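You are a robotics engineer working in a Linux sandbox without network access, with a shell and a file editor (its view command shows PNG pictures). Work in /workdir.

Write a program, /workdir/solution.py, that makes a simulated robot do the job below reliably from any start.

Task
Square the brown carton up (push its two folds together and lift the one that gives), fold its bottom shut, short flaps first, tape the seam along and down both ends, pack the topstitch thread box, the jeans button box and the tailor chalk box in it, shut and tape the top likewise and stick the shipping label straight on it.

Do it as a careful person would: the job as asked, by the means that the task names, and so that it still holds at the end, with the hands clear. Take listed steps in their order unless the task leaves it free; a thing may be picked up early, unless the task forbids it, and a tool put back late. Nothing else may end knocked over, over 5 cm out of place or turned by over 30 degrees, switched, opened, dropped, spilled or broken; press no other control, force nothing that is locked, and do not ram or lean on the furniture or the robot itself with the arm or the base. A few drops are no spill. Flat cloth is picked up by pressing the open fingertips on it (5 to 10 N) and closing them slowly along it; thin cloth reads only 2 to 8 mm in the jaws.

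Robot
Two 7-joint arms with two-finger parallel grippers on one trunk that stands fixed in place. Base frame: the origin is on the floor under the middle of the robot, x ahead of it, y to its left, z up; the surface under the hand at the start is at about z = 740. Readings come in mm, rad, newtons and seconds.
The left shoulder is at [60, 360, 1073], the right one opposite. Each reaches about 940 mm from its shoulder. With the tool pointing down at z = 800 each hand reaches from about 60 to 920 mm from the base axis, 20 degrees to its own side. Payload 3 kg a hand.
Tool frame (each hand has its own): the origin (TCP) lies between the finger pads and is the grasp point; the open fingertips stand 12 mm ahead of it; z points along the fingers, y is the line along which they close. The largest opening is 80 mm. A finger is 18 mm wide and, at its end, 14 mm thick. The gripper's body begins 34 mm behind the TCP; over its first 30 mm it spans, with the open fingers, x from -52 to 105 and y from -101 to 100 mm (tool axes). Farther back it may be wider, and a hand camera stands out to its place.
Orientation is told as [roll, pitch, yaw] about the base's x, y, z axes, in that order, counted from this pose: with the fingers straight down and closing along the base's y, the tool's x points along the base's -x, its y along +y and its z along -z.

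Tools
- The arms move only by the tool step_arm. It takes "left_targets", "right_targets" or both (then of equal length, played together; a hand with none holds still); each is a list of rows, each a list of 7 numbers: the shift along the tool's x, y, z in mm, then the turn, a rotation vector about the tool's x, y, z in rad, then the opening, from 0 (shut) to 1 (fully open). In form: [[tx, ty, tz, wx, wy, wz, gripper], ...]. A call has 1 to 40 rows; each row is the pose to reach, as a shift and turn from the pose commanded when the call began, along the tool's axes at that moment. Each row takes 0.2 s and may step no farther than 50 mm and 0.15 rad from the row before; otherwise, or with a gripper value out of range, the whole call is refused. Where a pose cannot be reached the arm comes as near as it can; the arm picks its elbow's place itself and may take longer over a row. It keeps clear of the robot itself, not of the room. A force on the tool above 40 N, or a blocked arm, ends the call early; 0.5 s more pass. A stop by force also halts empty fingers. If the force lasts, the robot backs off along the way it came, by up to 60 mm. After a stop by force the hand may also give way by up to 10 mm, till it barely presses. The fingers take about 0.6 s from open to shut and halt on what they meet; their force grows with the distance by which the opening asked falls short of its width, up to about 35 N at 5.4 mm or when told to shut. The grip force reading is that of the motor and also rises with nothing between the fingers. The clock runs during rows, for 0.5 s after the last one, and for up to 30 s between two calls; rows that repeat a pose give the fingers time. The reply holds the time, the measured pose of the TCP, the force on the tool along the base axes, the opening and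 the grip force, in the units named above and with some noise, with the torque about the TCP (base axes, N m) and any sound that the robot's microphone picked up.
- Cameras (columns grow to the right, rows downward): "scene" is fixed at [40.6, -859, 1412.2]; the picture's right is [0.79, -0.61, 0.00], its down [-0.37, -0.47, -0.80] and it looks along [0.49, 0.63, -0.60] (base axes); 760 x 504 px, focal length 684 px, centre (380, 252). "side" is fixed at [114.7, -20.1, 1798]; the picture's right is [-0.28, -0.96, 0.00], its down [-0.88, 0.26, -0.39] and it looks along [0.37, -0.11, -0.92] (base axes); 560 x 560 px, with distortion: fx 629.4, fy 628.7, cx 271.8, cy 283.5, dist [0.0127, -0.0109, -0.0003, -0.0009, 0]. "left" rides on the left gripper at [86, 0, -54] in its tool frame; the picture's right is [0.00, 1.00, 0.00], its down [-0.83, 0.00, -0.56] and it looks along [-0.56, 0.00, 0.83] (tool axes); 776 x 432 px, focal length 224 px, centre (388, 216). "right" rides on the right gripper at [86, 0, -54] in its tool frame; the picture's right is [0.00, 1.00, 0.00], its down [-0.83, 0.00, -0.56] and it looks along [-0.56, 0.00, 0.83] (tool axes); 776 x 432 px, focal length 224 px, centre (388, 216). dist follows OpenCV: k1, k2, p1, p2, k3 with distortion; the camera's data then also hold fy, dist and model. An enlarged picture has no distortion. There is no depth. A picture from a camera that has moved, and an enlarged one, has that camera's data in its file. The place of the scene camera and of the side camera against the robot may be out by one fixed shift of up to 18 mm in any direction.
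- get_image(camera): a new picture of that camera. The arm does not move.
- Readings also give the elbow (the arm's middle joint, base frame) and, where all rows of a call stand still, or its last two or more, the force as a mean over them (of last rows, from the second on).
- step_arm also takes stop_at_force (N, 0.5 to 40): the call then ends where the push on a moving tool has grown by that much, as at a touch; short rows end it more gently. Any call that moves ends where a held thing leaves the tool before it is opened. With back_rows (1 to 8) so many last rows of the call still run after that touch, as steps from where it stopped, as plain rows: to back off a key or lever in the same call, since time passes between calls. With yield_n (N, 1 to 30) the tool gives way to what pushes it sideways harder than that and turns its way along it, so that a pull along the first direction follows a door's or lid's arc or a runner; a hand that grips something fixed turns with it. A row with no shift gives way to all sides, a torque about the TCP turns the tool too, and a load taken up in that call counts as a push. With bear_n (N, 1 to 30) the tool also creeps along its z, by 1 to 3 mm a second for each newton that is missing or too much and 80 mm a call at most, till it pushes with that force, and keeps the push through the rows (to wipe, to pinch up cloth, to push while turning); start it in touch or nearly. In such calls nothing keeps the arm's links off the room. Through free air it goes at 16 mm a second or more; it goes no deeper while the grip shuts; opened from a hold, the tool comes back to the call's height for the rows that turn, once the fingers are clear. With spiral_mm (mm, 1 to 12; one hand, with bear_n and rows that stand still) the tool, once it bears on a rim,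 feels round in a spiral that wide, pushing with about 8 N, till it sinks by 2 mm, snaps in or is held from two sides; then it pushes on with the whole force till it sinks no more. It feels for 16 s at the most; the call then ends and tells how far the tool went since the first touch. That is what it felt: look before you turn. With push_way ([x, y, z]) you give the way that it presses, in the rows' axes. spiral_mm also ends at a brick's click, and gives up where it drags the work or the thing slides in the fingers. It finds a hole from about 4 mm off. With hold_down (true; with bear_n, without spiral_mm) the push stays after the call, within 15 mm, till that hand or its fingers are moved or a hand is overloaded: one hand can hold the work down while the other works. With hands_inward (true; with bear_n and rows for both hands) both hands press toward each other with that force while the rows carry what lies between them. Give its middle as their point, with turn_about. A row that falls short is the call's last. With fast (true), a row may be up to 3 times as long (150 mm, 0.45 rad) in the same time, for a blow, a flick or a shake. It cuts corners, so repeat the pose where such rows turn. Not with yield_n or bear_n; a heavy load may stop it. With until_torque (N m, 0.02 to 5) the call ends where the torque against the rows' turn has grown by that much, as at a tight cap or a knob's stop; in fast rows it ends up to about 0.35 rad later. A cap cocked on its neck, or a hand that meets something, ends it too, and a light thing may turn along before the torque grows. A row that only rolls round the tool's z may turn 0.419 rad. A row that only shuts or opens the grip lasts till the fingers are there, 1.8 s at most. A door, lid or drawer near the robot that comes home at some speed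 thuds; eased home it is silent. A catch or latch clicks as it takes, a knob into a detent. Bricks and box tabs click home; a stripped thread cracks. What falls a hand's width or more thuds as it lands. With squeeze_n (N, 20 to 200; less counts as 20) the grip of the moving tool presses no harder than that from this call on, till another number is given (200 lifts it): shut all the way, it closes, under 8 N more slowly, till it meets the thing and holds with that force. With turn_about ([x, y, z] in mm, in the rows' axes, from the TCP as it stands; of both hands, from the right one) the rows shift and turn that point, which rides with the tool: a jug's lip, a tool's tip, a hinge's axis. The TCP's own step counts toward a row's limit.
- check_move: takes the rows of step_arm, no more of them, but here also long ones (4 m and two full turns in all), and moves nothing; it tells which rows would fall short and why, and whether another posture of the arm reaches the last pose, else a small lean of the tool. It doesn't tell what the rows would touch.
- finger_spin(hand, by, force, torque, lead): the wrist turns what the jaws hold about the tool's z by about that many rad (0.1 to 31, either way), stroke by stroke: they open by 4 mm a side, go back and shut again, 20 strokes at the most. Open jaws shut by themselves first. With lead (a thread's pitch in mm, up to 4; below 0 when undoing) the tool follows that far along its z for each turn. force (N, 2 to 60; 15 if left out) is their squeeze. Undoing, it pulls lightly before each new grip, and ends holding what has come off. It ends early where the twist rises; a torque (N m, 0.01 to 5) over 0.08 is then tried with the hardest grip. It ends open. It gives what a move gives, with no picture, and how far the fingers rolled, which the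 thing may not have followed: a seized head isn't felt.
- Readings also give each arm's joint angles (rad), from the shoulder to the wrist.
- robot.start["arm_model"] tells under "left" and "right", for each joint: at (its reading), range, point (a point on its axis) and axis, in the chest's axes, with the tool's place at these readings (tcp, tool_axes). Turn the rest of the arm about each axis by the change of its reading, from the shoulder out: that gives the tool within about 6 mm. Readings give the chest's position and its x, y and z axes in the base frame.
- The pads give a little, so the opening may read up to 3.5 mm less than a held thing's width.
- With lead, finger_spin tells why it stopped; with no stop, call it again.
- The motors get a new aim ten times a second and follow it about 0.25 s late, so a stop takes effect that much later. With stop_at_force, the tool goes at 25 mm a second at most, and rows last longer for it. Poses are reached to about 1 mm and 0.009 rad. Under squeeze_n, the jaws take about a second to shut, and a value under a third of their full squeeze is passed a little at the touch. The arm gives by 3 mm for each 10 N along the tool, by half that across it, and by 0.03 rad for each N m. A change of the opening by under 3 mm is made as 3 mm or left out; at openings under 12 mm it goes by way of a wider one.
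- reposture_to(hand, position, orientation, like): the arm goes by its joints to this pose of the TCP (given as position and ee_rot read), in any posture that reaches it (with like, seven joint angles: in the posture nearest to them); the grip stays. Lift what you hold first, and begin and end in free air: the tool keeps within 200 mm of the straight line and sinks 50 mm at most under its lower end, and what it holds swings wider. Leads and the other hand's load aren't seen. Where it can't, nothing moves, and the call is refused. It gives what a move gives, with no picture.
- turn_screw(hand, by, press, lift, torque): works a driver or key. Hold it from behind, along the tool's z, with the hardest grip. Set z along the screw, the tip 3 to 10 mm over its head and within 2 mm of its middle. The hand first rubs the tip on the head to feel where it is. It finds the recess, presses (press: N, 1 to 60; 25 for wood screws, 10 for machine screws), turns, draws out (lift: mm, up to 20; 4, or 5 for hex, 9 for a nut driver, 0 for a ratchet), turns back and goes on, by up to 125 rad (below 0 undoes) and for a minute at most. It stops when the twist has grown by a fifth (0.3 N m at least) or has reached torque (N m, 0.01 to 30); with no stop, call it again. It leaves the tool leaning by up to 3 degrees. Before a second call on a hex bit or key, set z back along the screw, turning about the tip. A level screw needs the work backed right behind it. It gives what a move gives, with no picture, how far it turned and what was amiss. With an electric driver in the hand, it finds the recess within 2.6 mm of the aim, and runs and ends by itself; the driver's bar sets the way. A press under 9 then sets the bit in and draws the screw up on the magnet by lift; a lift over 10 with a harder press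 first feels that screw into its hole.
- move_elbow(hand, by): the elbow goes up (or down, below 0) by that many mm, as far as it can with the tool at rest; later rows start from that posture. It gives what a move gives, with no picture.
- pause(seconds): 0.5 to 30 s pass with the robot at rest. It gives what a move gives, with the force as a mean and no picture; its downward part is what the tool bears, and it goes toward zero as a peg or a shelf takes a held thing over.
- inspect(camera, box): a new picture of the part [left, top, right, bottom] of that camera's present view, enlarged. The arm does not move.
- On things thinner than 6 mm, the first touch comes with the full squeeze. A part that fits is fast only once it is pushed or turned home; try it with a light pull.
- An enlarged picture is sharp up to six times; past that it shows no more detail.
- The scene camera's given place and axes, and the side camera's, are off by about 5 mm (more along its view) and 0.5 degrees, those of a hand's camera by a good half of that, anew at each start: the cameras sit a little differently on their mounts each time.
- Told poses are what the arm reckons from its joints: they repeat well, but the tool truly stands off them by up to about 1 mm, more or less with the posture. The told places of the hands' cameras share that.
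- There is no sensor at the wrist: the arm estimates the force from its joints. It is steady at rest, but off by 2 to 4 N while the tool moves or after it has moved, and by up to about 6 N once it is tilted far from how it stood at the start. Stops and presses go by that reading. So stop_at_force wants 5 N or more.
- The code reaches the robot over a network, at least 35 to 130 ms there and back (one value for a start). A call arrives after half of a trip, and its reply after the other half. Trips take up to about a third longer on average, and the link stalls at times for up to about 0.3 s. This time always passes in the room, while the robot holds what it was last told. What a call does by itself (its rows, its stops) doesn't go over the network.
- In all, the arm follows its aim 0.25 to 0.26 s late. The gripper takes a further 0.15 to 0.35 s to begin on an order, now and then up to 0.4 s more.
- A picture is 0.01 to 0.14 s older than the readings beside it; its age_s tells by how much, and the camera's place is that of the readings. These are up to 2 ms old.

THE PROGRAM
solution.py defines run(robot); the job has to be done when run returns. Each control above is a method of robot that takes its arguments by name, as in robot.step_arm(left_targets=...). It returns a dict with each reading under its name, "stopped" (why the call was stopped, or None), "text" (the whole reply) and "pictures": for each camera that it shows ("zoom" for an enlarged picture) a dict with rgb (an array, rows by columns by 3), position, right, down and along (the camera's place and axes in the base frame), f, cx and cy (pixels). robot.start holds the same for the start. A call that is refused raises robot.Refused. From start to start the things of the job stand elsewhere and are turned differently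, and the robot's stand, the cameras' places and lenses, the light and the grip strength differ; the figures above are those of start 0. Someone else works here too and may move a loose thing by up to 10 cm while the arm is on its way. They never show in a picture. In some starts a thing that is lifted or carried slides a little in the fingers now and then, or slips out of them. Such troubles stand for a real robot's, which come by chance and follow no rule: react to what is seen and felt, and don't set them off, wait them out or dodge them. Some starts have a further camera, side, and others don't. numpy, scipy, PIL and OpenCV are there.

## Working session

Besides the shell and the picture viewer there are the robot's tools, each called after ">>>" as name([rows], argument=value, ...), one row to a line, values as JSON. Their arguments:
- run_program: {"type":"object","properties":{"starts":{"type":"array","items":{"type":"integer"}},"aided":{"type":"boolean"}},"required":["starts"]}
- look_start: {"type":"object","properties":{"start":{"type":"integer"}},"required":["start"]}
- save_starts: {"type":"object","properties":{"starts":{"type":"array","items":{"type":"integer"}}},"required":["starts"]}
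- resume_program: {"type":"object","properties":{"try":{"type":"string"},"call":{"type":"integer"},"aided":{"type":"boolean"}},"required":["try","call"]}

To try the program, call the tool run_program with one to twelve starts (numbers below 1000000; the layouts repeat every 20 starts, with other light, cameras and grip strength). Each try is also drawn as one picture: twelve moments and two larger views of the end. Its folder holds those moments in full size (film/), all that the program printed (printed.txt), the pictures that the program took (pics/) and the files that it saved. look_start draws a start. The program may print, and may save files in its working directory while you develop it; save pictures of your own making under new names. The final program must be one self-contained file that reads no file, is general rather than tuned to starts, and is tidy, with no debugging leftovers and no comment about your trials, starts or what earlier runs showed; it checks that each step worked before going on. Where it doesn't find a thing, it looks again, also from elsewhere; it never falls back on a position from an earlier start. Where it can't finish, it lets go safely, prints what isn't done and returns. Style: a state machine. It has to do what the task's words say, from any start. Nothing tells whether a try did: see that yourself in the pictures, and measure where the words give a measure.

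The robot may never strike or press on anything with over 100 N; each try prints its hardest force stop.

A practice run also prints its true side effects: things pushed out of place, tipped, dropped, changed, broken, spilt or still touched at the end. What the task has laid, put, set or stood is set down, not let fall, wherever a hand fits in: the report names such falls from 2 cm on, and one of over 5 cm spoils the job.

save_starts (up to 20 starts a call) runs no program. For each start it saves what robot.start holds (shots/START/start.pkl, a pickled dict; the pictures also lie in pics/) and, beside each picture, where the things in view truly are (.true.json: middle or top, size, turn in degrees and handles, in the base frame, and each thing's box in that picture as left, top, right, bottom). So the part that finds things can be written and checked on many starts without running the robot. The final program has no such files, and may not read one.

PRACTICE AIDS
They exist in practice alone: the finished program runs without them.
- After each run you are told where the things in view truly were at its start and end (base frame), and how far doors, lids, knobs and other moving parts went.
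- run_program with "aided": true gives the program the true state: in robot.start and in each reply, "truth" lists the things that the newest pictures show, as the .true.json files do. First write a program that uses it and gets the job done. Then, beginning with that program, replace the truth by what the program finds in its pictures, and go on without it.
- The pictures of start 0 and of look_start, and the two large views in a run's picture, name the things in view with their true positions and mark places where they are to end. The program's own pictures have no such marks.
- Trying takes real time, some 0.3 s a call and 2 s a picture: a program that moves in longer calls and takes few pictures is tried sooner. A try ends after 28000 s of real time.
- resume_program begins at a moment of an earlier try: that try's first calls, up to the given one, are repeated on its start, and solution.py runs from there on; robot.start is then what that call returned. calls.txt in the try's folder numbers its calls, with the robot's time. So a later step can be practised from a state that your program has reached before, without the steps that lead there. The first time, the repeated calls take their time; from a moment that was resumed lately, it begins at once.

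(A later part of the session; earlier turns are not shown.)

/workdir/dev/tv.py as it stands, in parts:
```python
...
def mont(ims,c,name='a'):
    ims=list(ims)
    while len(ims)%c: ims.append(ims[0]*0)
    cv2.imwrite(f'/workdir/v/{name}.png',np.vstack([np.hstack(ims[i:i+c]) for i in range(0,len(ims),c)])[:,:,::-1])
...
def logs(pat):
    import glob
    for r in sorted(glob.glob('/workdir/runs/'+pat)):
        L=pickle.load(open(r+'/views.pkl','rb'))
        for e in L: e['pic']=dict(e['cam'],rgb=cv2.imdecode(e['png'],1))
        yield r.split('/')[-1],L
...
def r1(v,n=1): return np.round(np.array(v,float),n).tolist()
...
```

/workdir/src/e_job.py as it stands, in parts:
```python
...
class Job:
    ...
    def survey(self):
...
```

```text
truly, at the end (base frame, mm): brown carton middle [504.0, -340.0, 792.0], turned -153.0 degrees; topstitch thread box middle [469.0, -271.0, 760.0], turned -63.0 degrees; brown carton inside top [469.0, -271.0, 748.0], turned -153.0 degrees; tailor chalk box middle [470.0, -274.0, 789.0], turned 117.0 degrees; shipping label middle [485.0, -222.0, 845.0], turned -64.0 degrees; brown carton front top flap middle [487.0, -306.0, 843.0], turned to 90.4 degrees (shut 90.0, open 0.0); brown carton right top flap middle [400.0, -305.0, 835.0], turned to 96.1 degrees (shut 90.0, open 0.0); red tape gun middle [530.0, -471.0, 769.0], turned 8.0 degrees; brown carton back top flap middle [446.0, -240.0, 843.0], turned to 90.4 degrees (shut 90.0, open 0.0); brown carton left top flap middle [533.0, -241.0, 836.0], turned to 94.1 degrees (shut 90.0, open 0.0); brown carton right wall middle [366.0, -323.0, 792.0], turned to 87.5 degrees (shut 90.0, open 0.0); brown carton front bottom flap middle [487.0, -306.0, 742.0], turned to 90.0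 degrees (shut 90.0, open 0.0); brown carton left wall middle [566.0, -222.0, 792.0], turned to 87.5 degrees (shut 90.0, open 0.0); brown carton back wall middle [429.0, -206.0, 792.0], turned to 92.5 degrees (shut 90.0, open 0.0); brown carton left bottom flap middle [533.0, -241.0, 746.0], turned to 90.6 degrees (shut 90.0, open 0.0); brown carton back bottom flap middle [446.0, -240.0, 742.0], turned to 90.0 degrees (shut 90.0, open 0.0)
truly, parts that move: brown carton back bottom flap turns from 90 (shut) to 0 (open) degrees: 0 at the start, -2 to 90.5 on the way, 90 at the end; brown carton back wall turns from 90 (shut) to 0 (open) degrees: 178 at the start, 45 to 178 on the way, 92.5 at the end; brown carton back top flap turns from 90 (shut) to 0 (open) degrees: 0 at the start, -74.8 to 90.5 on the way, 90.4 at the end; brown carton front bottom flap turns from 90 (shut) to 0 (open) degrees: 0 at the start, 0 to 90.4 on the way, 90 at the end; brown carton right top flap turns from 90 (shut) to 0 (open) degrees: -0 at the start, -0.3 to 163.4 on the way, 96.1 at the end; brown carton left bottom flap turns from 90 (shut) to 0 (open) degrees: 0 at the start, 0 to 160.5 on the way, 90.6 at the end; brown carton left wall turns from 90 (shut) to 0 (open) degrees: 2 at the start, 2 to 135 on the way, 87.5 at the end; brown carton front top flap turns from 90 (shut) to 0 (open) degrees: 0 at the start, -74.2 to 90.4 on the way, 90.4 at the end
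[0] survey   table [255.0, -727.0, 0.0] leaflet [719.0, -161.0, -2.0]
   err [0.7 1.  0.7]
[18] park_gun grip 42.7 [30] place_flat lying [439, -84, 7, 2]    drag to [480.0, -190.0, -100.0]
[43] lying [480, -190, -98, 2] [51] square_up[64] lying [481, -190, -98, 90] [72] stand_up   work place [500.0, -240.0, 18.0]
[81] short_flaps[91][97] long_flaps[109][119][125] tape <r> <rr> <r> <rrrrrr> <r> <r> <rr> <s>[161]   tape 100 100 100
[171] turn_over   work place [490.0, -270.0, 18.0]
[186] flare[197][203] pack[214]   packed topstitch thread box [-2,-4,0] -90
[237]   packed tailor chalk box [2,0,0] 90
[259]   packed jeans button box [4,-2,0] 89
[282][282] short_flaps[291][297] long_flaps[308][318][324] tape <r> <rr> <r> <rrrrrr> <r> <r> <rr> <s>[360]   tape 100 100 100
[370] label[395] press_label   label [39,38,0] 0 100
   label [40,38,0] 0 100
[418] return_gunEND t=899 calls=426 fails=[]

start 52: the program ran to its end; ended at 931 s after 425 calls; force stops 0; side effects: none; picture: runs/076_start52/film.png
truly, at the start (base frame, mm): brown carton middle [450.0, -178.0, 742.0], turned -75.0 degrees; topstitch thread box middle [414.0, 174.0, 757.0], turned 166.0 degrees; brown carton inside top [407.0, -189.0, 818.0], turned -75.0 degrees; jeans button box middle [483.0, 67.0, 755.0], turned 170.0 degrees; tailor chalk box middle [375.0, 71.0, 752.0], turned -152.0 degrees; shipping label middle [603.0, 90.0, 815.0], turned -94.0 degrees; brown carton back top flap middle [574.0, -300.0, 751.0], turned to 0.0 degrees (shut 90.0, open 0.0); brown carton back wall middle [488.0, -323.0, 751.0], turned to 178.0 degrees (shut 90.0, open 0.0); label feeder middle [629.0, 89.0, 777.0], turned -94.0 degrees; brown carton right wall middle [497.0, -357.0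, 744.0], turned to 2.0 degrees (shut 90.0, open 0.0); brown carton back bottom flap middle [403.0, -345.0, 751.0], turned to 0.0 degrees (shut 90.0, open 0.0); brown carton front top flap middle [536.0, -155.0, 742.0], turned to 0.0 degrees (shut 90.0, open 0.0); brown carton right bottom flap middle [415.0, -378.0, 744.0], turned to -0.0 degrees (shut 90.0, open 0.0); brown carton left top flap middle [523.0, -122.0, 748.0], turned to 0.0 degrees (shut 90.0, open 0.0); red tape gun middle [521.0, -518.0, 769.0], turned 14.0 degrees; brown carton left wall middle [441.0, -144.0, 748.0], turned to 2.0 degrees (shut 90.0, open 0.0)
truly, at the end (base frame, mm): brown carton middle [498.0, -353.0, 792.0], turned -160.0 degrees; topstitch thread box middle [468.0, -283.0, 761.0], turned 110.0 degrees; brown carton inside top [472.0, -281.0, 748.0], turned -160.0 degrees; jeans button box middle [467.0, -281.0, 817.0], turned 109.0 degrees; tailor chalk box middle [470.0, -283.0, 790.0], turned 110.0 degrees; shipping label middle [490.0, -236.0, 845.0], turned -70.0 degrees; brown carton front top flap middle [485.0, -317.0, 843.0], turned to 90.4 degrees (shut 90.0, open 0.0); red tape gun middle [522.0, -516.0, 769.0], turned 15.0 degrees; brown carton right top flap middle [399.0, -305.0, 835.0], turned to 96.6 degrees (shut 90.0, open 0.0); brown carton back top flap middle [453.0, -247.0, 843.0], turned to 90.5 degrees (shut 90.0, open 0.0); brown carton left top flap middle [539.0, -258.0, 835.0], turned to 95.8 degrees (shut 90.0, open 0.0); brown carton right wall middle [364.0, -319.0, 792.0], turned to 87.5 degrees (shut 90.0, open 0.0); brown carton front bottom flap middle [485.0, -317.0, 742.0], turned to 90.0 degrees (shut 90.0, open 0.0); brown carton left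 wall middle [574.0, -244.0, 792.0], turned to 87.5 degrees (shut 90.0, open 0.0); brown carton back wall middle [440.0, -211.0, 792.0], turned to 92.5 degrees (shut 90.0, open 0.0); brown carton left bottom flap middle [539.0, -258.0, 747.0], turned to 91.5 degrees (shut 90.0, open 0.0)
truly, parts that move: brown carton back top flap turns from 90 (shut) to 0 (open) degrees: 0 at the start, -74.3 to 90.5 on the way, 90.5 at the end; brown carton back wall turns from 90 (shut) to 0 (open) degrees: 178 at the start, 45 to 178 on the way, 92.5 at the end; brown carton right wall turns from 90 (shut) to 0 (open) degrees: 2 at the start, 2 to 135 on the way, 87.5 at the end; brown carton back bottom flap turns from 90 (shut) to 0 (open) degrees: 0 at the start, -2 to 90.5 on the way, 90.1 at the end; brown carton front top flap turns from 90 (shut) to 0 (open) degrees: 0 at the start, -73.7 to 90.5 on the way, 90.4 at the end; brown carton right bottom flap turns from 90 (shut) to 0 (open) degrees: -0 at the start, -0 to 164.1 on the way, 93.5 at the end; brown carton left top flap turns from 90 (shut) to 0 (open) degrees: 0 at the start, 0 to 163.3 on the way, 95.8 at the end; brown carton left wall turns from 90 (shut) to 0 (open) degrees: 2 at the start, 2 to 135 on the way, 87.5 at the end
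[0] survey   table [294.0, -784.0, 0.0] leaflet [758.0, -122.0, 0.0]
   err [1.4 2.6 0.9]
[20] park_gun grip 25.2 [32] place_flat lying [451, -176, -76, 3] s0.56 err [0.6, 1.6, -0.6, 1.2]    drag to [420.0, -250.0, -90.0]
[41] lying [420, -255, -90, 2] s0.67 err [0.1, -3.8, -0.1, 0.0] [49] square_up[62] lying [419, -261, -90, 90] [70] stand_up   work place [490.0, -270.0, 18.0]
[79] short_flaps[89][95] long_flaps[107][117][123] tape <r> <rr> <r> <rrrrrrr> <r> <r> <rr> <s>[161]   tape 100 100 100
[171] turn_over   work place [490.0, -270.0, 18.0]
[186] flare[197][203] pack[214]   carton [497.1, -273.0, -92.7] [-2, -2, 0, -41, -40] s0.64 err [0.6, -3.0, -0.4, 1.8]
   packed topstitch thread box [2,-1,0] 90
[237]   carton [497.3, -273.1, -92.7] [-2, -2, 0, -41, -40] s0.64 err [0.3, -3.1, -0.4, 1.9]
   packed tailor chalk box [5,8,0] -90
[259]   carton [497.3, -273.2, -92.7] [-2, -2, 0, -41, -40] s0.65 err [0.3, -3.2, -0.4, 2.1]
   packed jeans button box [-2,0,0] 89
[281][281] short_flaps   carton [497.2, -272.8, -92.6] [-2, -1, 0, -41, -40] s0.65 err [0.2, -2.8, -0.3, 1.6]
[290][296] long_flaps[307][317]   carton [492.4, -274.9, 19.4] [-2, 102, 94, 50, 49] s0.58 err [0.4, -1.4, 0.4, 2.2]
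[323] tape <r> <rr> <r> <rrrrrr> <r> <r> <r> <s>[359]   carton [491.8, -274.0, 19.7] [-1, 90, 90, 90, 90] s0.57 err [-0.2, -0.5, 0.7, 0.5]
   tape 100 100 100
[369] label[394] press_label   label [34,34,0] 0 99
   carton [469.0, -282.8, 20.3] [-1, 90, 90, 90, 90] s0.53 err [0.0, -0.8, 0.4, 0.5]
   label [35,33,0] -1 100
[417] return_gunEND t=931 calls=425 fails=[]

start 53: the program ran to its end; ended at 972 s after 483 calls; force stops 0; side effects: none; picture: runs/076_start53/film.png
truly, at the start (base frame, mm): brown carton middle [456.0, -199.0, 742.0], turned -86.0 degrees; topstitch thread box middle [449.0, 210.0, 757.0], turned 68.0 degrees; brown carton inside top [411.0, -202.0, 818.0], turned -86.0 degrees; jeans button box middle [384.0, -18.0, 755.0], turned -118.0 degrees; tailor chalk box middle [501.0, 2.0, 752.0], turned -92.0 degrees; shipping label middle [619.0, 83.0, 815.0], turned -72.0 degrees; label feeder middle [644.0, 91.0, 777.0], turned -72.0 degrees; brown carton back top flap middle [554.0, -343.0, 751.0], turned to 0.0 degrees (shut 90.0, open 0.0); brown carton right top flap middle [553.0, -378.0, 744.0], turned to -0.0 degrees (shut 90.0, open 0.0); brown carton back wall middle [466.0, -348.0, 751.0], turned to 178.0 degrees (shut 90.0, open 0.0); brown carton front top flap middle [545.0, -193.0, 742.0], turned to 0.0 degrees (shut 90.0, open 0.0); brown carton right wall middle [468.0, -384.0, 744.0], turned to 2.0 degrees (shut 90.0, open 0.0); brown carton left top flap middle [538.0, -158.0, 748.0], turned to 0.0 degrees (shut 90.0, open 0.0); brown carton left wall middle [454.0, -164.0, 748.0], turned to 2.0 degrees (shut 90.0, open 0.0); brown carton back bottom flap middle [377.0, -354.0, 751.0], turned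 to 0.0 degrees (shut 90.0, open 0.0); red tape gun middle [573.0, -549.0, 769.0], turned 17.0 degrees
truly, at the end (base frame, mm): brown carton middle [497.0, -352.0, 792.0], turned -160.0 degrees; topstitch thread box middle [467.0, -283.0, 761.0], turned -70.0 degrees; brown carton inside top [470.0, -280.0, 748.0], turned -160.0 degrees; jeans button box middle [467.0, -283.0, 817.0], turned 111.0 degrees; tailor chalk box middle [469.0, -283.0, 790.0], turned 111.0 degrees; shipping label middle [490.0, -233.0, 845.0], turned -69.0 degrees; red tape gun middle [574.0, -548.0, 769.0], turned 17.0 degrees; brown carton front top flap middle [483.0, -316.0, 843.0], turned to 90.3 degrees (shut 90.0, open 0.0); brown carton right top flap middle [397.0, -305.0, 835.0], turned to 96.8 degrees (shut 90.0, open 0.0); brown carton left top flap middle [537.0, -257.0, 837.0], turned to 93.8 degrees (shut 90.0, open 0.0); brown carton back top flap middle [450.0, -246.0, 843.0], turned to 90.5 degrees (shut 90.0, open 0.0); brown carton right wall middle [362.0, -320.0, 792.0], turned to 87.5 degrees (shut 90.0, open 0.0); brown carton front bottom flap middle [483.0, -316.0, 742.0], turned to 90.0 degrees (shut 90.0, open 0.0); brown carton left wall middle [572.0, -242.0, 792.0], turned to 87.5 degrees (shut 90.0, open 0.0)
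truly, parts that move: brown carton back top flap turns from 90 (shut) to 0 (open) degrees: 0 at the start, -73.9 to 90.5 on the way, 90.5 at the end; brown carton right top flap turns from 90 (shut) to 0 (open) degrees: -0 at the start, -0.2 to 164.3 on the way, 96.8 at the end; brown carton back wall turns from 90 (shut) to 0 (open) degrees: 178 at the start, 45 to 178 on the way, 92.5 at the end; brown carton front top flap turns from 90 (shut) to 0 (open) degrees: 0 at the start, -74.2 to 90.4 on the way, 90.3 at the end; brown carton right wall turns from 90 (shut) to 0 (open) degrees: 2 at the start, 2 to 135 on the way, 87.5 at the end; brown carton left top flap turns from 90 (shut) to 0 (open) degrees: 0 at the start, 0 to 160.2 on the way, 93.8 at the end; brown carton left wall turns from 90 (shut) to 0 (open) degrees: 2 at the start, 2 to 135 on the way, 87.5 at the end; brown carton back bottom flap turns from 90 (shut) to 0 (open) degrees: 0 at the start, -2.1 to 90.5 on the way, 90 at the end
[0] survey   table [294.0, -835.0, 0.0] leaflet [774.0, -237.0, 2.0]
   err [1.3 2.4 0.6]
[18] park_gun grip 34.6 [30] place_flat lying [456, -201, -86, 2]    drag to [500.0, -290.0, -105.0]
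[39] lying [502, -289, -106, 2] [47] square_up[60] lying [502, -294, -106, 90] [68] stand_up   work place [490.0, -270.0, 18.0]
[77] short_flaps[87][93] long_flaps[105][115][121] tape <r> <rr> <r> <rrrrrr> <r> <r> <rr> <s>[157]   tape 100 100 100
[167] turn_over   work place [490.0, -270.0, 18.0]
[182] flare[193][199] pack[210]   packed topstitch thread box [2,1,0] 90
[233]   [246] ['stopped in row 4 (left hand): the held thing left the tool; the commanded pose is now the measured one']
       ([500.5, -7.3, 861.3], [0.4, 0.4, 0.4], [0.78, 0.45, -0.04, 2.0, -0.23, 0.88, -0.7]) ([421.8, -550.2, 1120.3], [1.8, -0.8, -0.1], [-0.47, -0.44, -0.01, 2.39, -0.02, 1.23, -0.47])
pack: what the hand held slipped out
[252]   [261] MOVED tailor chalk box [500.0, 0.0, 752.0] [449.0, -45.0, 752.0] -101.0 0
pack: the fingers missed the tailor chalk box
[270]   [288] MOVED tailor chalk box [449.0, -45.0, 752.0] [489.0, -27.0, 752.0] -100.0 0
pack: the tailor chalk box had to be slid free first
[295]   packed tailor chalk box [-1,9,0] -90
[317]   packed jeans button box [4,5,0] 84
[339][339] short_flaps[348][354] long_flaps[365][375][381] tape <r> <rr> <r> <rrrrrrr> <r> <r> <rr> <s>[417]   tape 100 100 100
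[427] label[452] press_label   label [37,36,0] 0 99
   label [38,36,0] 0 99
[475] return_gunEND t=972 calls=483 fails=['pack', 'pack', 'pack']

start 55: the program ran to its end; ended at 477 s after 242 calls; force stops 0; side effects: none; picture: runs/076_start55/film.png
truly, at the start (base frame, mm): brown carton middle [400.0, -143.0, 742.0], turned -80.0 degrees; topstitch thread box middle [429.0, 66.0, 757.0], turned -109.0 degrees; brown carton inside top [356.0, -151.0, 818.0], turned -80.0 degrees; jeans button box middle [625.0, 155.0, 755.0], turned 99.0 degrees; tailor chalk box middle [430.0, 233.0, 752.0], turned -172.0 degrees; shipping label middle [633.0, 4.0, 815.0], turned -61.0 degrees; brown carton back top flap middle [514.0, -275.0, 751.0], turned to 0.0 degrees (shut 90.0, open 0.0); brown carton back wall middle [426.0, -291.0, 751.0], turned to 178.0 degrees (shut 90.0, open 0.0); brown carton back bottom flap middle [339.0, -306.0, 751.0], turned to 0.0 degrees (shut 90.0, open 0.0); brown carton front top flap middle [487.0, -128.0, 742.0], turned to 0.0 degrees (shut 90.0, open 0.0); brown carton left top flap middle [477.0, -94.0, 748.0], turned to 0.0 degrees (shut 90.0, open 0.0); label feeder middle [656.0, 16.0, 777.0], turned -61.0 degrees; brown carton left wall middle [394.0, -109.0, 748.0], turned to 2.0 degrees (shut 90.0, open 0.0); brown carton front bottom flap middle [312.0, -159.0, 742.0], turned to 0.0 degrees (shut 90.0, open 0.0); brown carton left bottom flap middle [310.0, -124.0, 748.0], turned to 0.0 degrees (shut 90.0, open 0.0); red tape gun middle [609.0, -601.0, 769.0], turned 13.0 degrees
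truly, at the end (base frame, mm): brown carton middle [434.0, -55.0, 866.0], turned -166.0 degrees; topstitch thread box middle [429.0, 66.0, 757.0], turned -109.0 degrees; brown carton inside top [453.0, -129.0, 911.0], turned -166.0 degrees; jeans button box middle [625.0, 155.0, 755.0], turned 99.0 degrees; tailor chalk box middle [430.0, 233.0, 752.0], turned -172.0 degrees; shipping label middle [633.0, 4.0, 815.0], turned -61.0 degrees; brown carton back bottom flap middle [456.0, -168.0, 917.0], turned to 90.5 degrees (shut 90.0, open 0.0); brown carton back wall middle [465.0, -205.0, 866.0], turned to 92.6 degrees (shut 90.0, open 0.0); brown carton right bottom flap middle [378.0, -149.0, 909.0], turned to 96.7 degrees (shut 90.0, open 0.0); brown carton left bottom flap middle [521.0, -110.0, 910.0], turned to 95.5 degrees (shut 90.0, open 0.0); red tape gun middle [568.0, -349.0, 767.0], turned -123.0 degrees; brown carton front bottom flap middle [443.0, -92.0, 917.0], turned to 90.4 degrees (shut 90.0, open 0.0); brown carton right wall middle [341.0, -157.0, 866.0], turned to 87.4 degrees (shut 90.0, open 0.0); brown carton back top flap middle [465.0, -205.0, 778.0], turned to 0.6 degrees (shut 90.0, open 0.0); brown carton left wall middle [558.0, -103.0, 866.0], turned to 87.4 degrees (shut 90.0, open 0.0); brown carton right top flap middle [341.0, -157.0, 782.0], turned to 0.0 degrees (shut 90.0, open 0.0)
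truly, parts that move: brown carton back top flap turns from 90 (shut) to 0 (open) degrees: 0 at the start, 0 to 1.2 on the way, 0.6 at the end; brown carton back wall turns from 90 (shut) to 0 (open) degrees: 178 at the start, 45 to 178 on the way, 92.6 at the end; brown carton back bottom flap turns from 90 (shut) to 0 (open) degrees: 0 at the start, -2 to 90.5 on the way, 90.5 at the end; brown carton front top flap turns from 90 (shut) to 0 (open) degrees: 0 at the start, -0.1 to 1.7 on the way, 1.7 at the end; brown carton left top flap turns from 90 (shut) to 0 (open) degrees: 0 at the start, 0 to 0 on the way, 0 at the end; brown carton left wall turns from 90 (shut) to 0 (open) degrees: 2 at the start, 2 to 135 on the way, 87.4 at the end; brown carton front bottom flap turns from 90 (shut) to 0 (open) degrees: 0 at the start, 0 to 90.5 on the way, 90.4 at the end; brown carton left bottom flap turns from 90 (shut) to 0 (open) degrees: 0 at the start, 0 to 162.6 on the way, 95.5 at the end
re not to be seen
[24]survey: the edges of the table are not to be seen
[35]   table [252.0, -835.0, 0.0] leaflet [784.0, -193.0, 0.0]
   err [1.9 1.8 0.3]
[53] park_gun grip 29.8 [65] place_flat lying [400, -144, -80, 2]    drag to [450.0, -240.0, -100.0]
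[74] lying [446, -234, -99, 2] [82] square_up[95] lying [446, -236, -99, 90] [103] stand_up   work place [490.0, -270.0, 18.0]
[112] short_flaps[122][128] long_flaps[140][150][156] tape <r> <rr> <r> <rrrrrr> <r> <r> <rr> <s>   [190] ['heard: thud', 'stopped in row 11 (right hand): the held thing left the tool; the commanded pose is now the measured one']
       ([438.8, -83.4, 1042.9], [-1.1, 0.5, 2.3], [0.74, -0.02, 0.15, 2.35, 0.74, 0.31, -1.0]) ([479.6, -567.7, 1179.7], [0.3, 0.8, -1.2], [0.05, 0.1, -0.7, 1.69, 0.38, 1.97, -0.11])
tape: what the hand held slipped out
[195]   carton [412.9, -139.6, 13.7] [0, 90, 90, 90, 90] s0.55 err [-39.6, -9.6, -0.3, 0.4]
   tape 87 0 88
   close gun [671.6, -321.3, 298.8] True err [-0.4, 1.7, 0.8]
   [219] ['the right forearm leant on something, up to 17 N']
   [220] ['the right forearm leant on something, up to 21 N']
   [221] ['the right forearm leant on something, up to 19 N']
   [222] ['the right forearm leant on something, up to 17 N']
   [223] SLID gun [[1, -1, 7], [1, -1, 6]] w 22.1
   [224] SLID gun [[-57, 0, 3], [-20, -1, 12]] w 22.1
   [226] SLID gun [[142, 0, -129], [46, -1, -39]] w 22.1
   close gun [482.0, -630.2, -34.1] False err [0.0, -0.2, 0.9]
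   [241] SLID gun [[-267, 45, 143], [-357, 148, 211]] w 0.0
   [241] ['heard: thud', 'stopped in row 32 (right hand): the held thing left the tool; the commanded pose is now the measured one']
       ([421.8, 290.9, 1120.7], [-1.5, 0.4, 0.4], [0.18, -0.57, 0.0, 2.49, 0.01, 1.26, 0.18]) ([461.8, -386.0, 1096.5], [1.9, 0.3, -3.3], [-1.26, -0.04, 0.82, 2.16, 0.72, 1.86, 0.49])
Traceback (most recent call last):
  File "solution.py", line 1582, in tape
    self.run_tape(carton.place)
    ~~~~~~~~~~~~~^^^^^^^^^^^^^^
  File "solution.py", line 1610, in run_tape
    arms.move(only("right", at(self.gun_park, shifted(GUN_GRIP, 45 * Z))) + gun(TAPE_APPROACH[0]), speed=125, spin=23)
    ~~~~~~~~~^^^^^^^^^^^^^^^^^^^^^^^^^^^^^^^^^^^^^^^^^^^^^^^^^^^^^^^^^^^^^^^^^^^^^^^^^^^^^^^^^^^^^^^^^^^^^^^^^^^^^^^^^
  File "solution.py", line 762, in move
    raise Setback("what the hand held slipped out")
<run_path>.Setback: what the hand held slipped out
stopped
END t=477 calls=242 fails=['survey', 'survey', 'survey', 'tape', 'tape']

start 56: the program ran to its end; ended at 918 s after 427 calls; force stops 0; side effects: none; picture: runs/076_start56/film.png
truly, at the start (base frame, mm): brown carton middle [471.0, -160.0, 742.0], turned -63.0 degrees; topstitch thread box middle [575.0, 242.0, 757.0], turned 43.0 degrees; brown carton inside top [431.0, -180.0, 818.0], turned -63.0 degrees; jeans button box middle [406.0, 78.0, 755.0], turned -1.0 degrees; tailor chalk box middle [422.0, 252.0, 752.0], turned 95.0 degrees; shipping label middle [710.0, 111.0, 815.0], turned -84.0 degrees; brown carton back wall middle [538.0, -294.0, 751.0], turned to 178.0 degrees (shut 90.0, open 0.0); brown carton back top flap middle [617.0, -254.0, 751.0], turned to 0.0 degrees (shut 90.0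, open 0.0); brown carton right wall middle [554.0, -326.0, 744.0], turned to 2.0 degrees (shut 90.0, open 0.0); label feeder middle [736.0, 114.0, 777.0], turned -84.0 degrees; brown carton back bottom flap middle [459.0, -334.0, 751.0], turned to 0.0 degrees (shut 90.0, open 0.0); brown carton right bottom flap middle [478.0, -364.0, 744.0], turned to -0.0 degrees (shut 90.0, open 0.0); red tape gun middle [603.0, -482.0, 769.0], turned 21.0 degrees; brown carton front top flap middle [550.0, -120.0, 742.0], turned to 0.0 degrees (shut 90.0, open 0.0); brown carton left wall middle [455.0, -129.0, 748.0], turned to 2.0 degrees (shut 90.0, open 0.0); brown carton left top flap middle [531.0, -91.0, 748.0], turned to 0.0 degrees (shut 90.0, open 0.0)
truly, at the end (base frame, mm): brown carton middle [503.0, -349.0, 792.0], turned -160.0 degrees; brown carton inside top [477.0, -276.0, 748.0], turned -160.0 degrees; jeans button box middle [474.0, -279.0, 816.0], turned -69.0 degrees; tailor chalk box middle [475.0, -279.0, 789.0], turned -70.0 degrees; shipping label middle [497.0, -229.0, 845.0], turned -69.0 degrees; brown carton front top flap middle [490.0, -313.0, 843.0], turned to 90.4 degrees (shut 90.0, open 0.0); red tape gun middle [606.0, -480.0, 769.0], turned 21.0 degrees; brown carton left top flap middle [544.0, -253.0, 836.0], turned to 94.3 degrees (shut 90.0, open 0.0); brown carton right top flap middle [404.0, -301.0, 835.0], turned to 96.7 degrees (shut 90.0, open 0.0); brown carton back top flap middle [458.0, -242.0, 843.0], turned to 90.5 degrees (shut 90.0, open 0.0); brown carton left wall middle [579.0, -239.0, 792.0], turned to 87.7 degrees (shut 90.0, open 0.0); brown carton right wall middle [369.0, -316.0, 792.0], turned to 87.7 degrees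 (shut 90.0, open 0.0); brown carton front bottom flap middle [490.0, -313.0, 742.0], turned to 90.0 degrees (shut 90.0, open 0.0); brown carton left bottom flap middle [544.0, -253.0, 746.0], turned to 91.0 degrees (shut 90.0, open 0.0); brown carton back wall middle [445.0, -206.0, 792.0], turned to 92.3 degrees (shut 90.0, open 0.0); brown carton back bottom flap middle [458.0, -242.0, 742.0], turned to 90.0 degrees (shut 90.0, open 0.0)
truly, parts that move: brown carton back wall turns from 90 (shut) to 0 (open) degrees: 178 at the start, 45.1 to 178 on the way, 92.3 at the end; brown carton back top flap turns from 90 (shut) to 0 (open) degrees: 0 at the start, -73.8 to 90.5 on the way, 90.5 at the end; brown carton right wall turns from 90 (shut) to 0 (open) degrees: 2 at the start, 2 to 134.9 on the way, 87.7 at the end; brown carton back bottom flap turns from 90 (shut) to 0 (open) degrees: 0 at the start, -2 to 90.5 on the way, 90 at the end; brown carton right bottom flap turns from 90 (shut) to 0 (open) degrees: -0 at the start, -0 to 162.4 on the way, 92.5 at the end; brown carton front top flap turns from 90 (shut) to 0 (open) degrees: 0 at the start, -73.6 to 90.5 on the way, 90.4 at the end; brown carton left wall turns from 90 (shut) to 0 (open) degrees: 2 at the start, 2 to 134.9 on the way, 87.7 at the end; brown carton left top flap turns from 90 (shut) to 0 (open) degrees: 0 at the start, 0 to 160.6 on the way, 94.3 at the end
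[0] survey   table [345.0, -784.0, 0.0] leaflet [801.0, -246.0, 0.0]
   err [1.3 1.  0.4]
[18] park_gun grip 24.5 [30] place_flat lying [472, -160, -63, 2]    drag to [490.0, -190.0, -90.0]
[39] lying [492, -191, -91, 2] [47] square_up[60] lying [493, -194, -90, 90] [68] stand_up   work place [490.0, -270.0, 18.0]
[77] short_flaps[87][93] long_flaps[105][115][121] tape <r> <rr> <r> <rrrrr> <r> <r> <rr> <s>[159]   tape 100 100 100
[169] turn_over   work place [490.0, -270.0, 18.0]
[184] flare[195][201] pack[212]   packed topstitch thread box [-1,-1,0] -90
[235]   packed tailor chalk box [2,2,0] 90
[257]   packed jeans button box [-7,2,0] -90
[279][279] short_flaps[288][294] long_flaps[305][315][321] tape <r> <rr> <r> <rrrrrr> <r> <r> <rsr> <s>[361]   tape 100 100 100
[371] label[396] press_label   label [38,37,0] 1 100
   label [39,37,0] 1 99
[419] return_gunEND t=918 calls=427 fails=[]

start 57: the program ran to its end; ended at 202 s after 95 calls; force stops 0; side effects: none; picture: runs/076_start57/film.png
truly, at the start (base frame, mm): brown carton middle [506.0, -98.0, 742.0], turned -102.0 degrees; topstitch thread box middle [537.0, 105.0, 757.0], turned 3.0 degrees; brown carton inside top [463.0, -88.0, 818.0], turned -102.0 degrees; jeans button box middle [409.0, 221.0, 755.0], turned -33.0 degrees; tailor chalk box middle [349.0, 30.0, 752.0], turned -172.0 degrees; shipping label middle [662.0, 95.0, 815.0], turned -109.0 degrees; brown carton back top flap middle [561.0, -263.0, 751.0], turned to 0.0 degrees (shut 90.0, open 0.0); brown carton right top flap middle [549.0, -297.0, 744.0], turned to -0.0 degrees (shut 90.0, open 0.0); brown carton back wall middle [474.0, -244.0, 751.0], turned to 178.0 degrees (shut 90.0, open 0.0); brown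 carton front top flap middle [593.0, -117.0, 742.0], turned to 0.0 degrees (shut 90.0, open 0.0); brown carton left top flap middle [597.0, -82.0, 748.0], turned to 0.0 degrees (shut 90.0, open 0.0); brown carton right wall middle [466.0, -278.0, 744.0], turned to 2.0 degrees (shut 90.0, open 0.0); carton leaflet middle [857.0, -273.0, 873.0], turned -87.0 degrees; brown carton left wall middle [514.0, -63.0, 748.0], turned to 2.0 degrees (shut 90.0, open 0.0); brown carton back bottom flap middle [387.0, -225.0, 751.0], turned to 0.0 degrees (shut 90.0, open 0.0); brown carton right bottom flap middle [383.0, -260.0, 744.0], turned to -0.0 degrees (shut 90.0, open 0.0)
truly, at the end (base frame, mm): brown carton middle [506.0, -98.0, 742.0], turned -102.0 degrees; topstitch thread box middle [537.0, 105.0, 757.0], turned 3.0 degrees; brown carton inside top [463.0, -88.0, 818.0], turned -102.0 degrees; jeans button box middle [409.0, 221.0, 755.0], turned -33.0 degrees; tailor chalk box middle [349.0, 30.0, 752.0], turned -172.0 degrees; shipping label middle [662.0, 95.0, 815.0], turned -109.0 degrees; red tape gun middle [566.0, -580.0, 769.0], turned 33.0 degrees; brown carton right top flap middle [549.0, -297.0, 744.0], turned to -0.0 degrees (shut 90.0, open 0.0); brown carton back top flap middle [561.0, -263.0, 751.0], turned to 0.0 degrees (shut 90.0, open 0.0); brown carton right wall middle [466.0, -278.0, 744.0], turned to 2.0 degrees (shut 90.0, open 0.0); brown carton back wall middle [474.0, -244.0, 751.0], turned to 178.0 degrees (shut 90.0, open 0.0); brown carton right bottom flap middle [383.0, -260.0, 744.0], turned to -0.0 degrees (shut 90.0, open 0.0); brown carton back bottom flap middle [387.0, -225.0, 751.0], turned to 0.0 degrees (shut 90.0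, open 0.0)
truly, parts that move: brown carton back top flap turns from 90 (shut) to 0 (open) degrees: 0 at the start, 0 to 0 on the way, 0 at the end; brown carton right top flap turns from 90 (shut) to 0 (open) degrees: -0 at the start, -0 to -0 on the way, -0 at the end; brown carton back wall turns from 90 (shut) to 0 (open) degrees: 178 at the start, 178 to 178 on the way, 178 at the end; brown carton front top flap turns from 90 (shut) to 0 (open) degrees: 0 at the start, 0 to 0 on the way, 0 at the end; brown carton left top flap turns from 90 (shut) to 0 (open) degrees: 0 at the start, 0 to 0 on the way, 0 at the end; brown carton right wall turns from 90 (shut) to 0 (open) degrees: 2 at the start, 2 to 2 on the way, 2 at the end; brown carton left wall turns from 90 (shut) to 0 (open) degrees: 2 at the start, 2 to 2 on the way, 2 at the end; brown carton back bottom flap turns from 90 (shut) to 0 (open) degrees: 0 at the start, 0 to 0 on the way, 0 at the end
[0] surveysurvey: the edges of the table are not to be seen
[13]survey: not found: jeans button box
[39]survey: not found: jeans button box
[58]survey: not found: jeans button box
[77]Traceback (most recent call last):
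  File "solution.py", line 1940, in f
    try: nxt = getattr(Job, name)(self)
               ~~~~~~~~~~~~~~~~~~^^^^^^
  File "solution.py", line 1308, in survey
    raise Setback(f"not found: {', '.join(set(FINDERS) - set(best))}")
<run_path>.Setback: not found: jeans button box
stopped
END t=198 calls=95 fails=['survey', 'survey', 'survey', 'survey', 'survey']
```

```bash
cd /workdir; python3 - <<'E'
from PIL import Image
import numpy as np,cv2
ims=[np.array(Image.open(f).convert('RGB')) for f in ('runs/076_start55/fail4.png','runs/076_start55/fail5.png','runs/076_start50/fail1.png','runs/076_start45/fail2.png')]
cv2.imwrite('v/a.png',np.vstack([np.hstack(ims[:2]),np.hstack(ims[2:])])[:,:,::-1])
import pickle
R=pickle.load(open('runs/076_start55/replies.pkl','rb'))
for r in R[183:192]: print(r['n'],r['control'],r['clock'],np.round(r['right_position']),np.round(r['right_ft_force']),r['right_grip_width'],[l for l in r['text'].split('\n') if 'heard' in l])
E
```

```text
184 step_arm 365.2 [ 271. -345. 1050.] [-2.  0. -7.] 22.2 ['heard: rip']
185 pause 366.4 [ 271. -345. 1050.] [-1.  0. -8.] 22.2 []
186 step_arm 368.7 [ 273. -344. 1018.] [-2.  0. -6.] 22.3 ['heard: rip, rip']
187 step_arm 372.5 [ 280. -342. 1044.] [ 4.  2. -8.] 22.3 ['heard: snap']
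188 step_arm 374.3 [ 280. -342. 1129.] [ 5.  0. -8.] 22.1 []
189 step_arm 376.6 [ 486. -430. 1179.] [ 2.  1. -8.] 22.1 []
190 step_arm 379.1 [ 480. -568. 1180.] [ 0.  1. -1.] 0.0 ['heard: thud']Traceback (most recent call last):
  File "<stdin>", line 7, in <module>
KeyError: 'clock'
```

View /workdir/v/a.png

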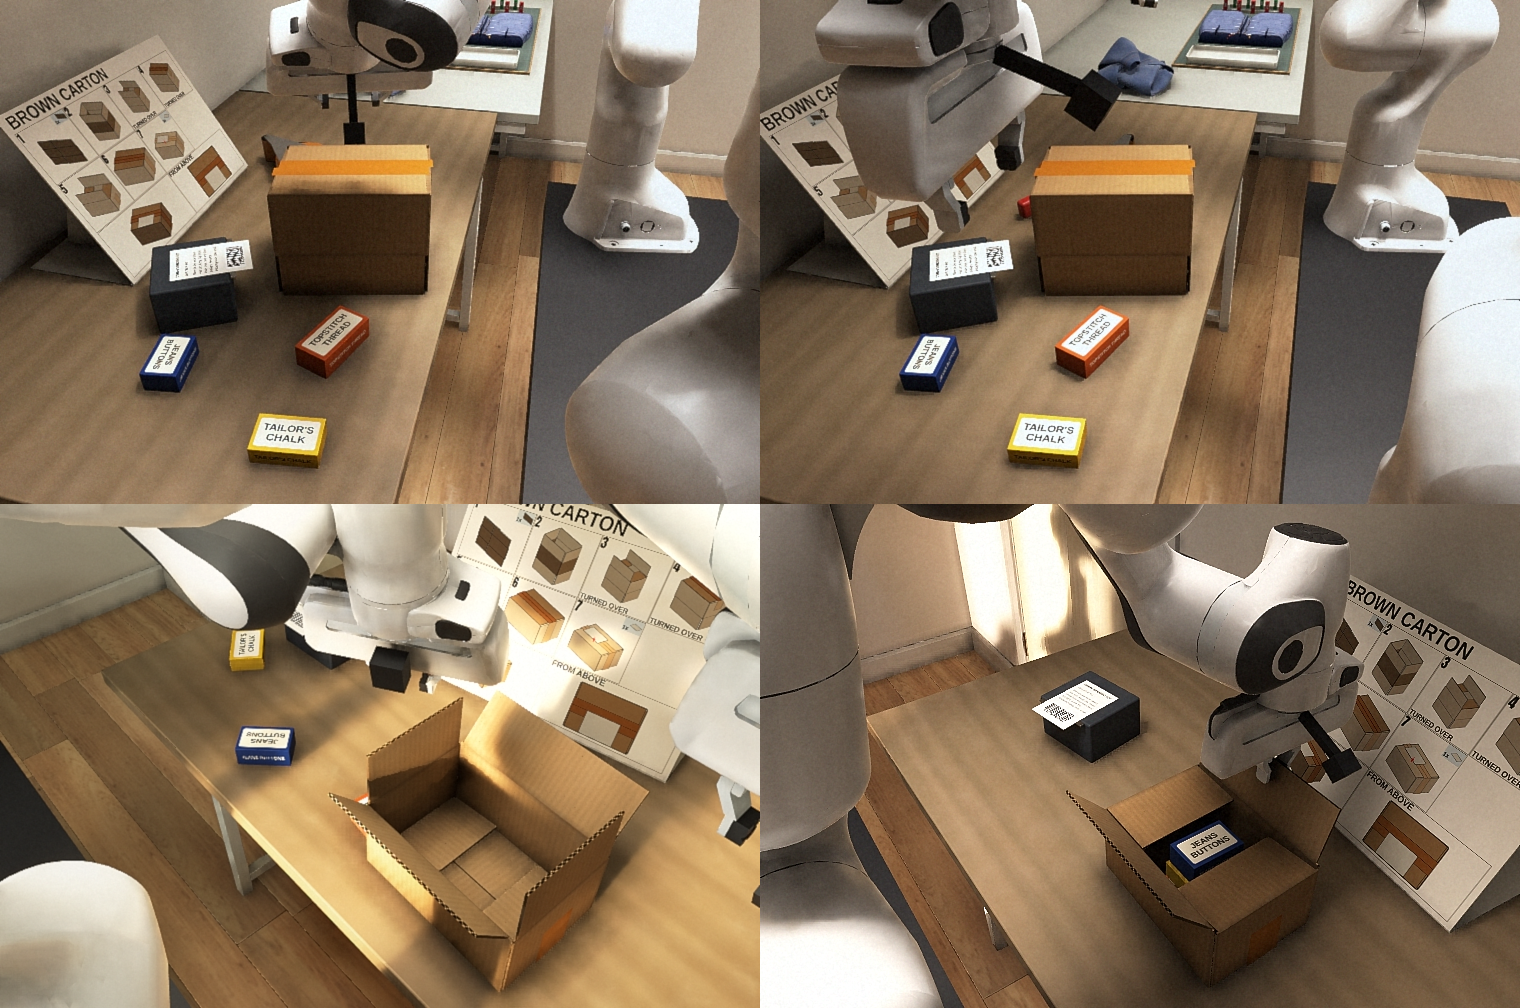

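```bash
cd /workdir
cat > dev/rp.py <<'E'
import pickle,sys,numpy as np
np.set_printoptions(suppress=True,linewidth=200)
R=pickle.load(open(f'/workdir/runs/{sys.argv[1]}/replies.pkl','rb')); h={'l':'left','r':'right'}[sys.argv[4]]
for r in R:
    if int(sys.argv[2])<=r['n']<=int(sys.argv[3]) and h+'_position' in r: print(r['n'],r['control'][:5],r['clock'],np.rint(r[h+'_position']).astype(int),np.rint(np.degrees(r[h+'_ee_rot'])).astype(int),np.rint(r[h+'_ft_force']).astype(int),r[h+'_grip_width'],np.round(r[h+'_joint angles'],1) if len(sys.argv)>5 else '')
E
python3 dev/rp.py 076_start45 317 325 r; python3 dev/rp.py 076_start14 390 400 l q; python3 - <<'E'
exec(open('/workdir/dev/tv.py').read())
ims=[]
for pat in ('076_start55','076_start57'):
  for r,L in logs(pat):
    E=[e for e in L if e['state']=='survey']
    print([(e['n'],e['hand'][0],e['pic']['rgb'].shape[:2],e['table'] and r1(e['table'],0)) for e in E[:12]])
    ims+=[cv2.resize(e['pic']['rgb'],(582,324)) for e in E[:2]]
    if '57' in pat: ims+=[cv2.resize(e['pic']['rgb'],(582,324)) for e in E if e['hand']=='left'][:2]
mont(ims,2)
E
```

```text
317 repos 660.3 [ 414 -414 1173] [  0 -15  60] [-1  0  1] 80.0 
318 step_ 661.0 [ 414 -414 1173] [  0 -15  60] [-1  0  1] 80.0 
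319 repos 663.2 [ 595 -278 1004] [ 0  0 88] [0 1 2] 80.0 
320 step_ 665.1 [ 595 -278  894] [ 0  0 88] [-2  1  2] 80.0 
321 step_ 667.0 [ 572 -276  906] [ 1  0 88] [-2  1  6] 7.6 
322 step_ 667.9 [ 572 -276  906] [ 1  0 88] [-3  1  6] 7.6 
323 pause 669.1 [ 572 -276  906] [ 1  0 88] [-3  1  7] 7.6 
325 pause 670.5 [ 572 -276  906] [ 1  0 88] [-3  1  7] 7.6 
391 repos 840.4 [ 462 -140 1173] [  0 -15 -60] [-1  0  0] 80.0 [ 0.8  0.1  0.1  1.8  0.   1.  -0.2]
392 step_ 841.2 [ 462 -139 1172] [  0 -15 -60] [-1  0  1] 80.0 [ 0.8  0.1  0.1  1.8  0.   1.  -0.2]
393 repos 843.8 [ 462 -139 1173] [  0 -15 -60] [ 0  0 -1] 80.0 [ 0.8  0.1  0.1  1.8  0.   1.  -0.2]
396 repos 846.6 [ 462 -139 1173] [  0 -15 -60] [0 1 0] 80.0 [ 0.8  0.1  0.1  1.8  0.   1.  -0.2]
398 repos 849.1 [ 480  199 1120] [0 0 0] [0 0 1] 80.0 [ 0.4 -0.3  0.   2.3  0.   1.2  0.4]
[(5, 'r', (432, 776), None), (7, 'r', (432, 776), None), (9, 'r', (432, 776), None), (11, 'r', (432, 776), None), (16, 'r', (432, 776), None), (18, 'r', (432, 776), None), (20, 'r', (432, 776), None), (22, 'r', (432, 776), None), (27, 'r', (432, 776), None), (29, 'r', (432, 776), None), (31, 'r', (432, 776), None), (33, 'r', (432, 776), None)]
[(5, 'r', (432, 776), None), (7, 'r', (432, 776), None), (9, 'r', (432, 776), None), (11, 'r', (432, 776), None), (16, 'r', (432, 776), None), (18, 'r', (432, 776), None), (20, 'r', (432, 776), None), (22, 'l', (432, 776), [249.0, -829.0, 0.0]), (24, 'r', (432, 776), [249.0, -829.0, 0.0]), (25, 'r', (432, 776), [249.0, -829.0, 0.0]), (28, 'l', (432, 776), [249.0, -829.0, 0.0]), (31, 'r', (432, 776), [249.0, -829.0, 0.0])]
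```

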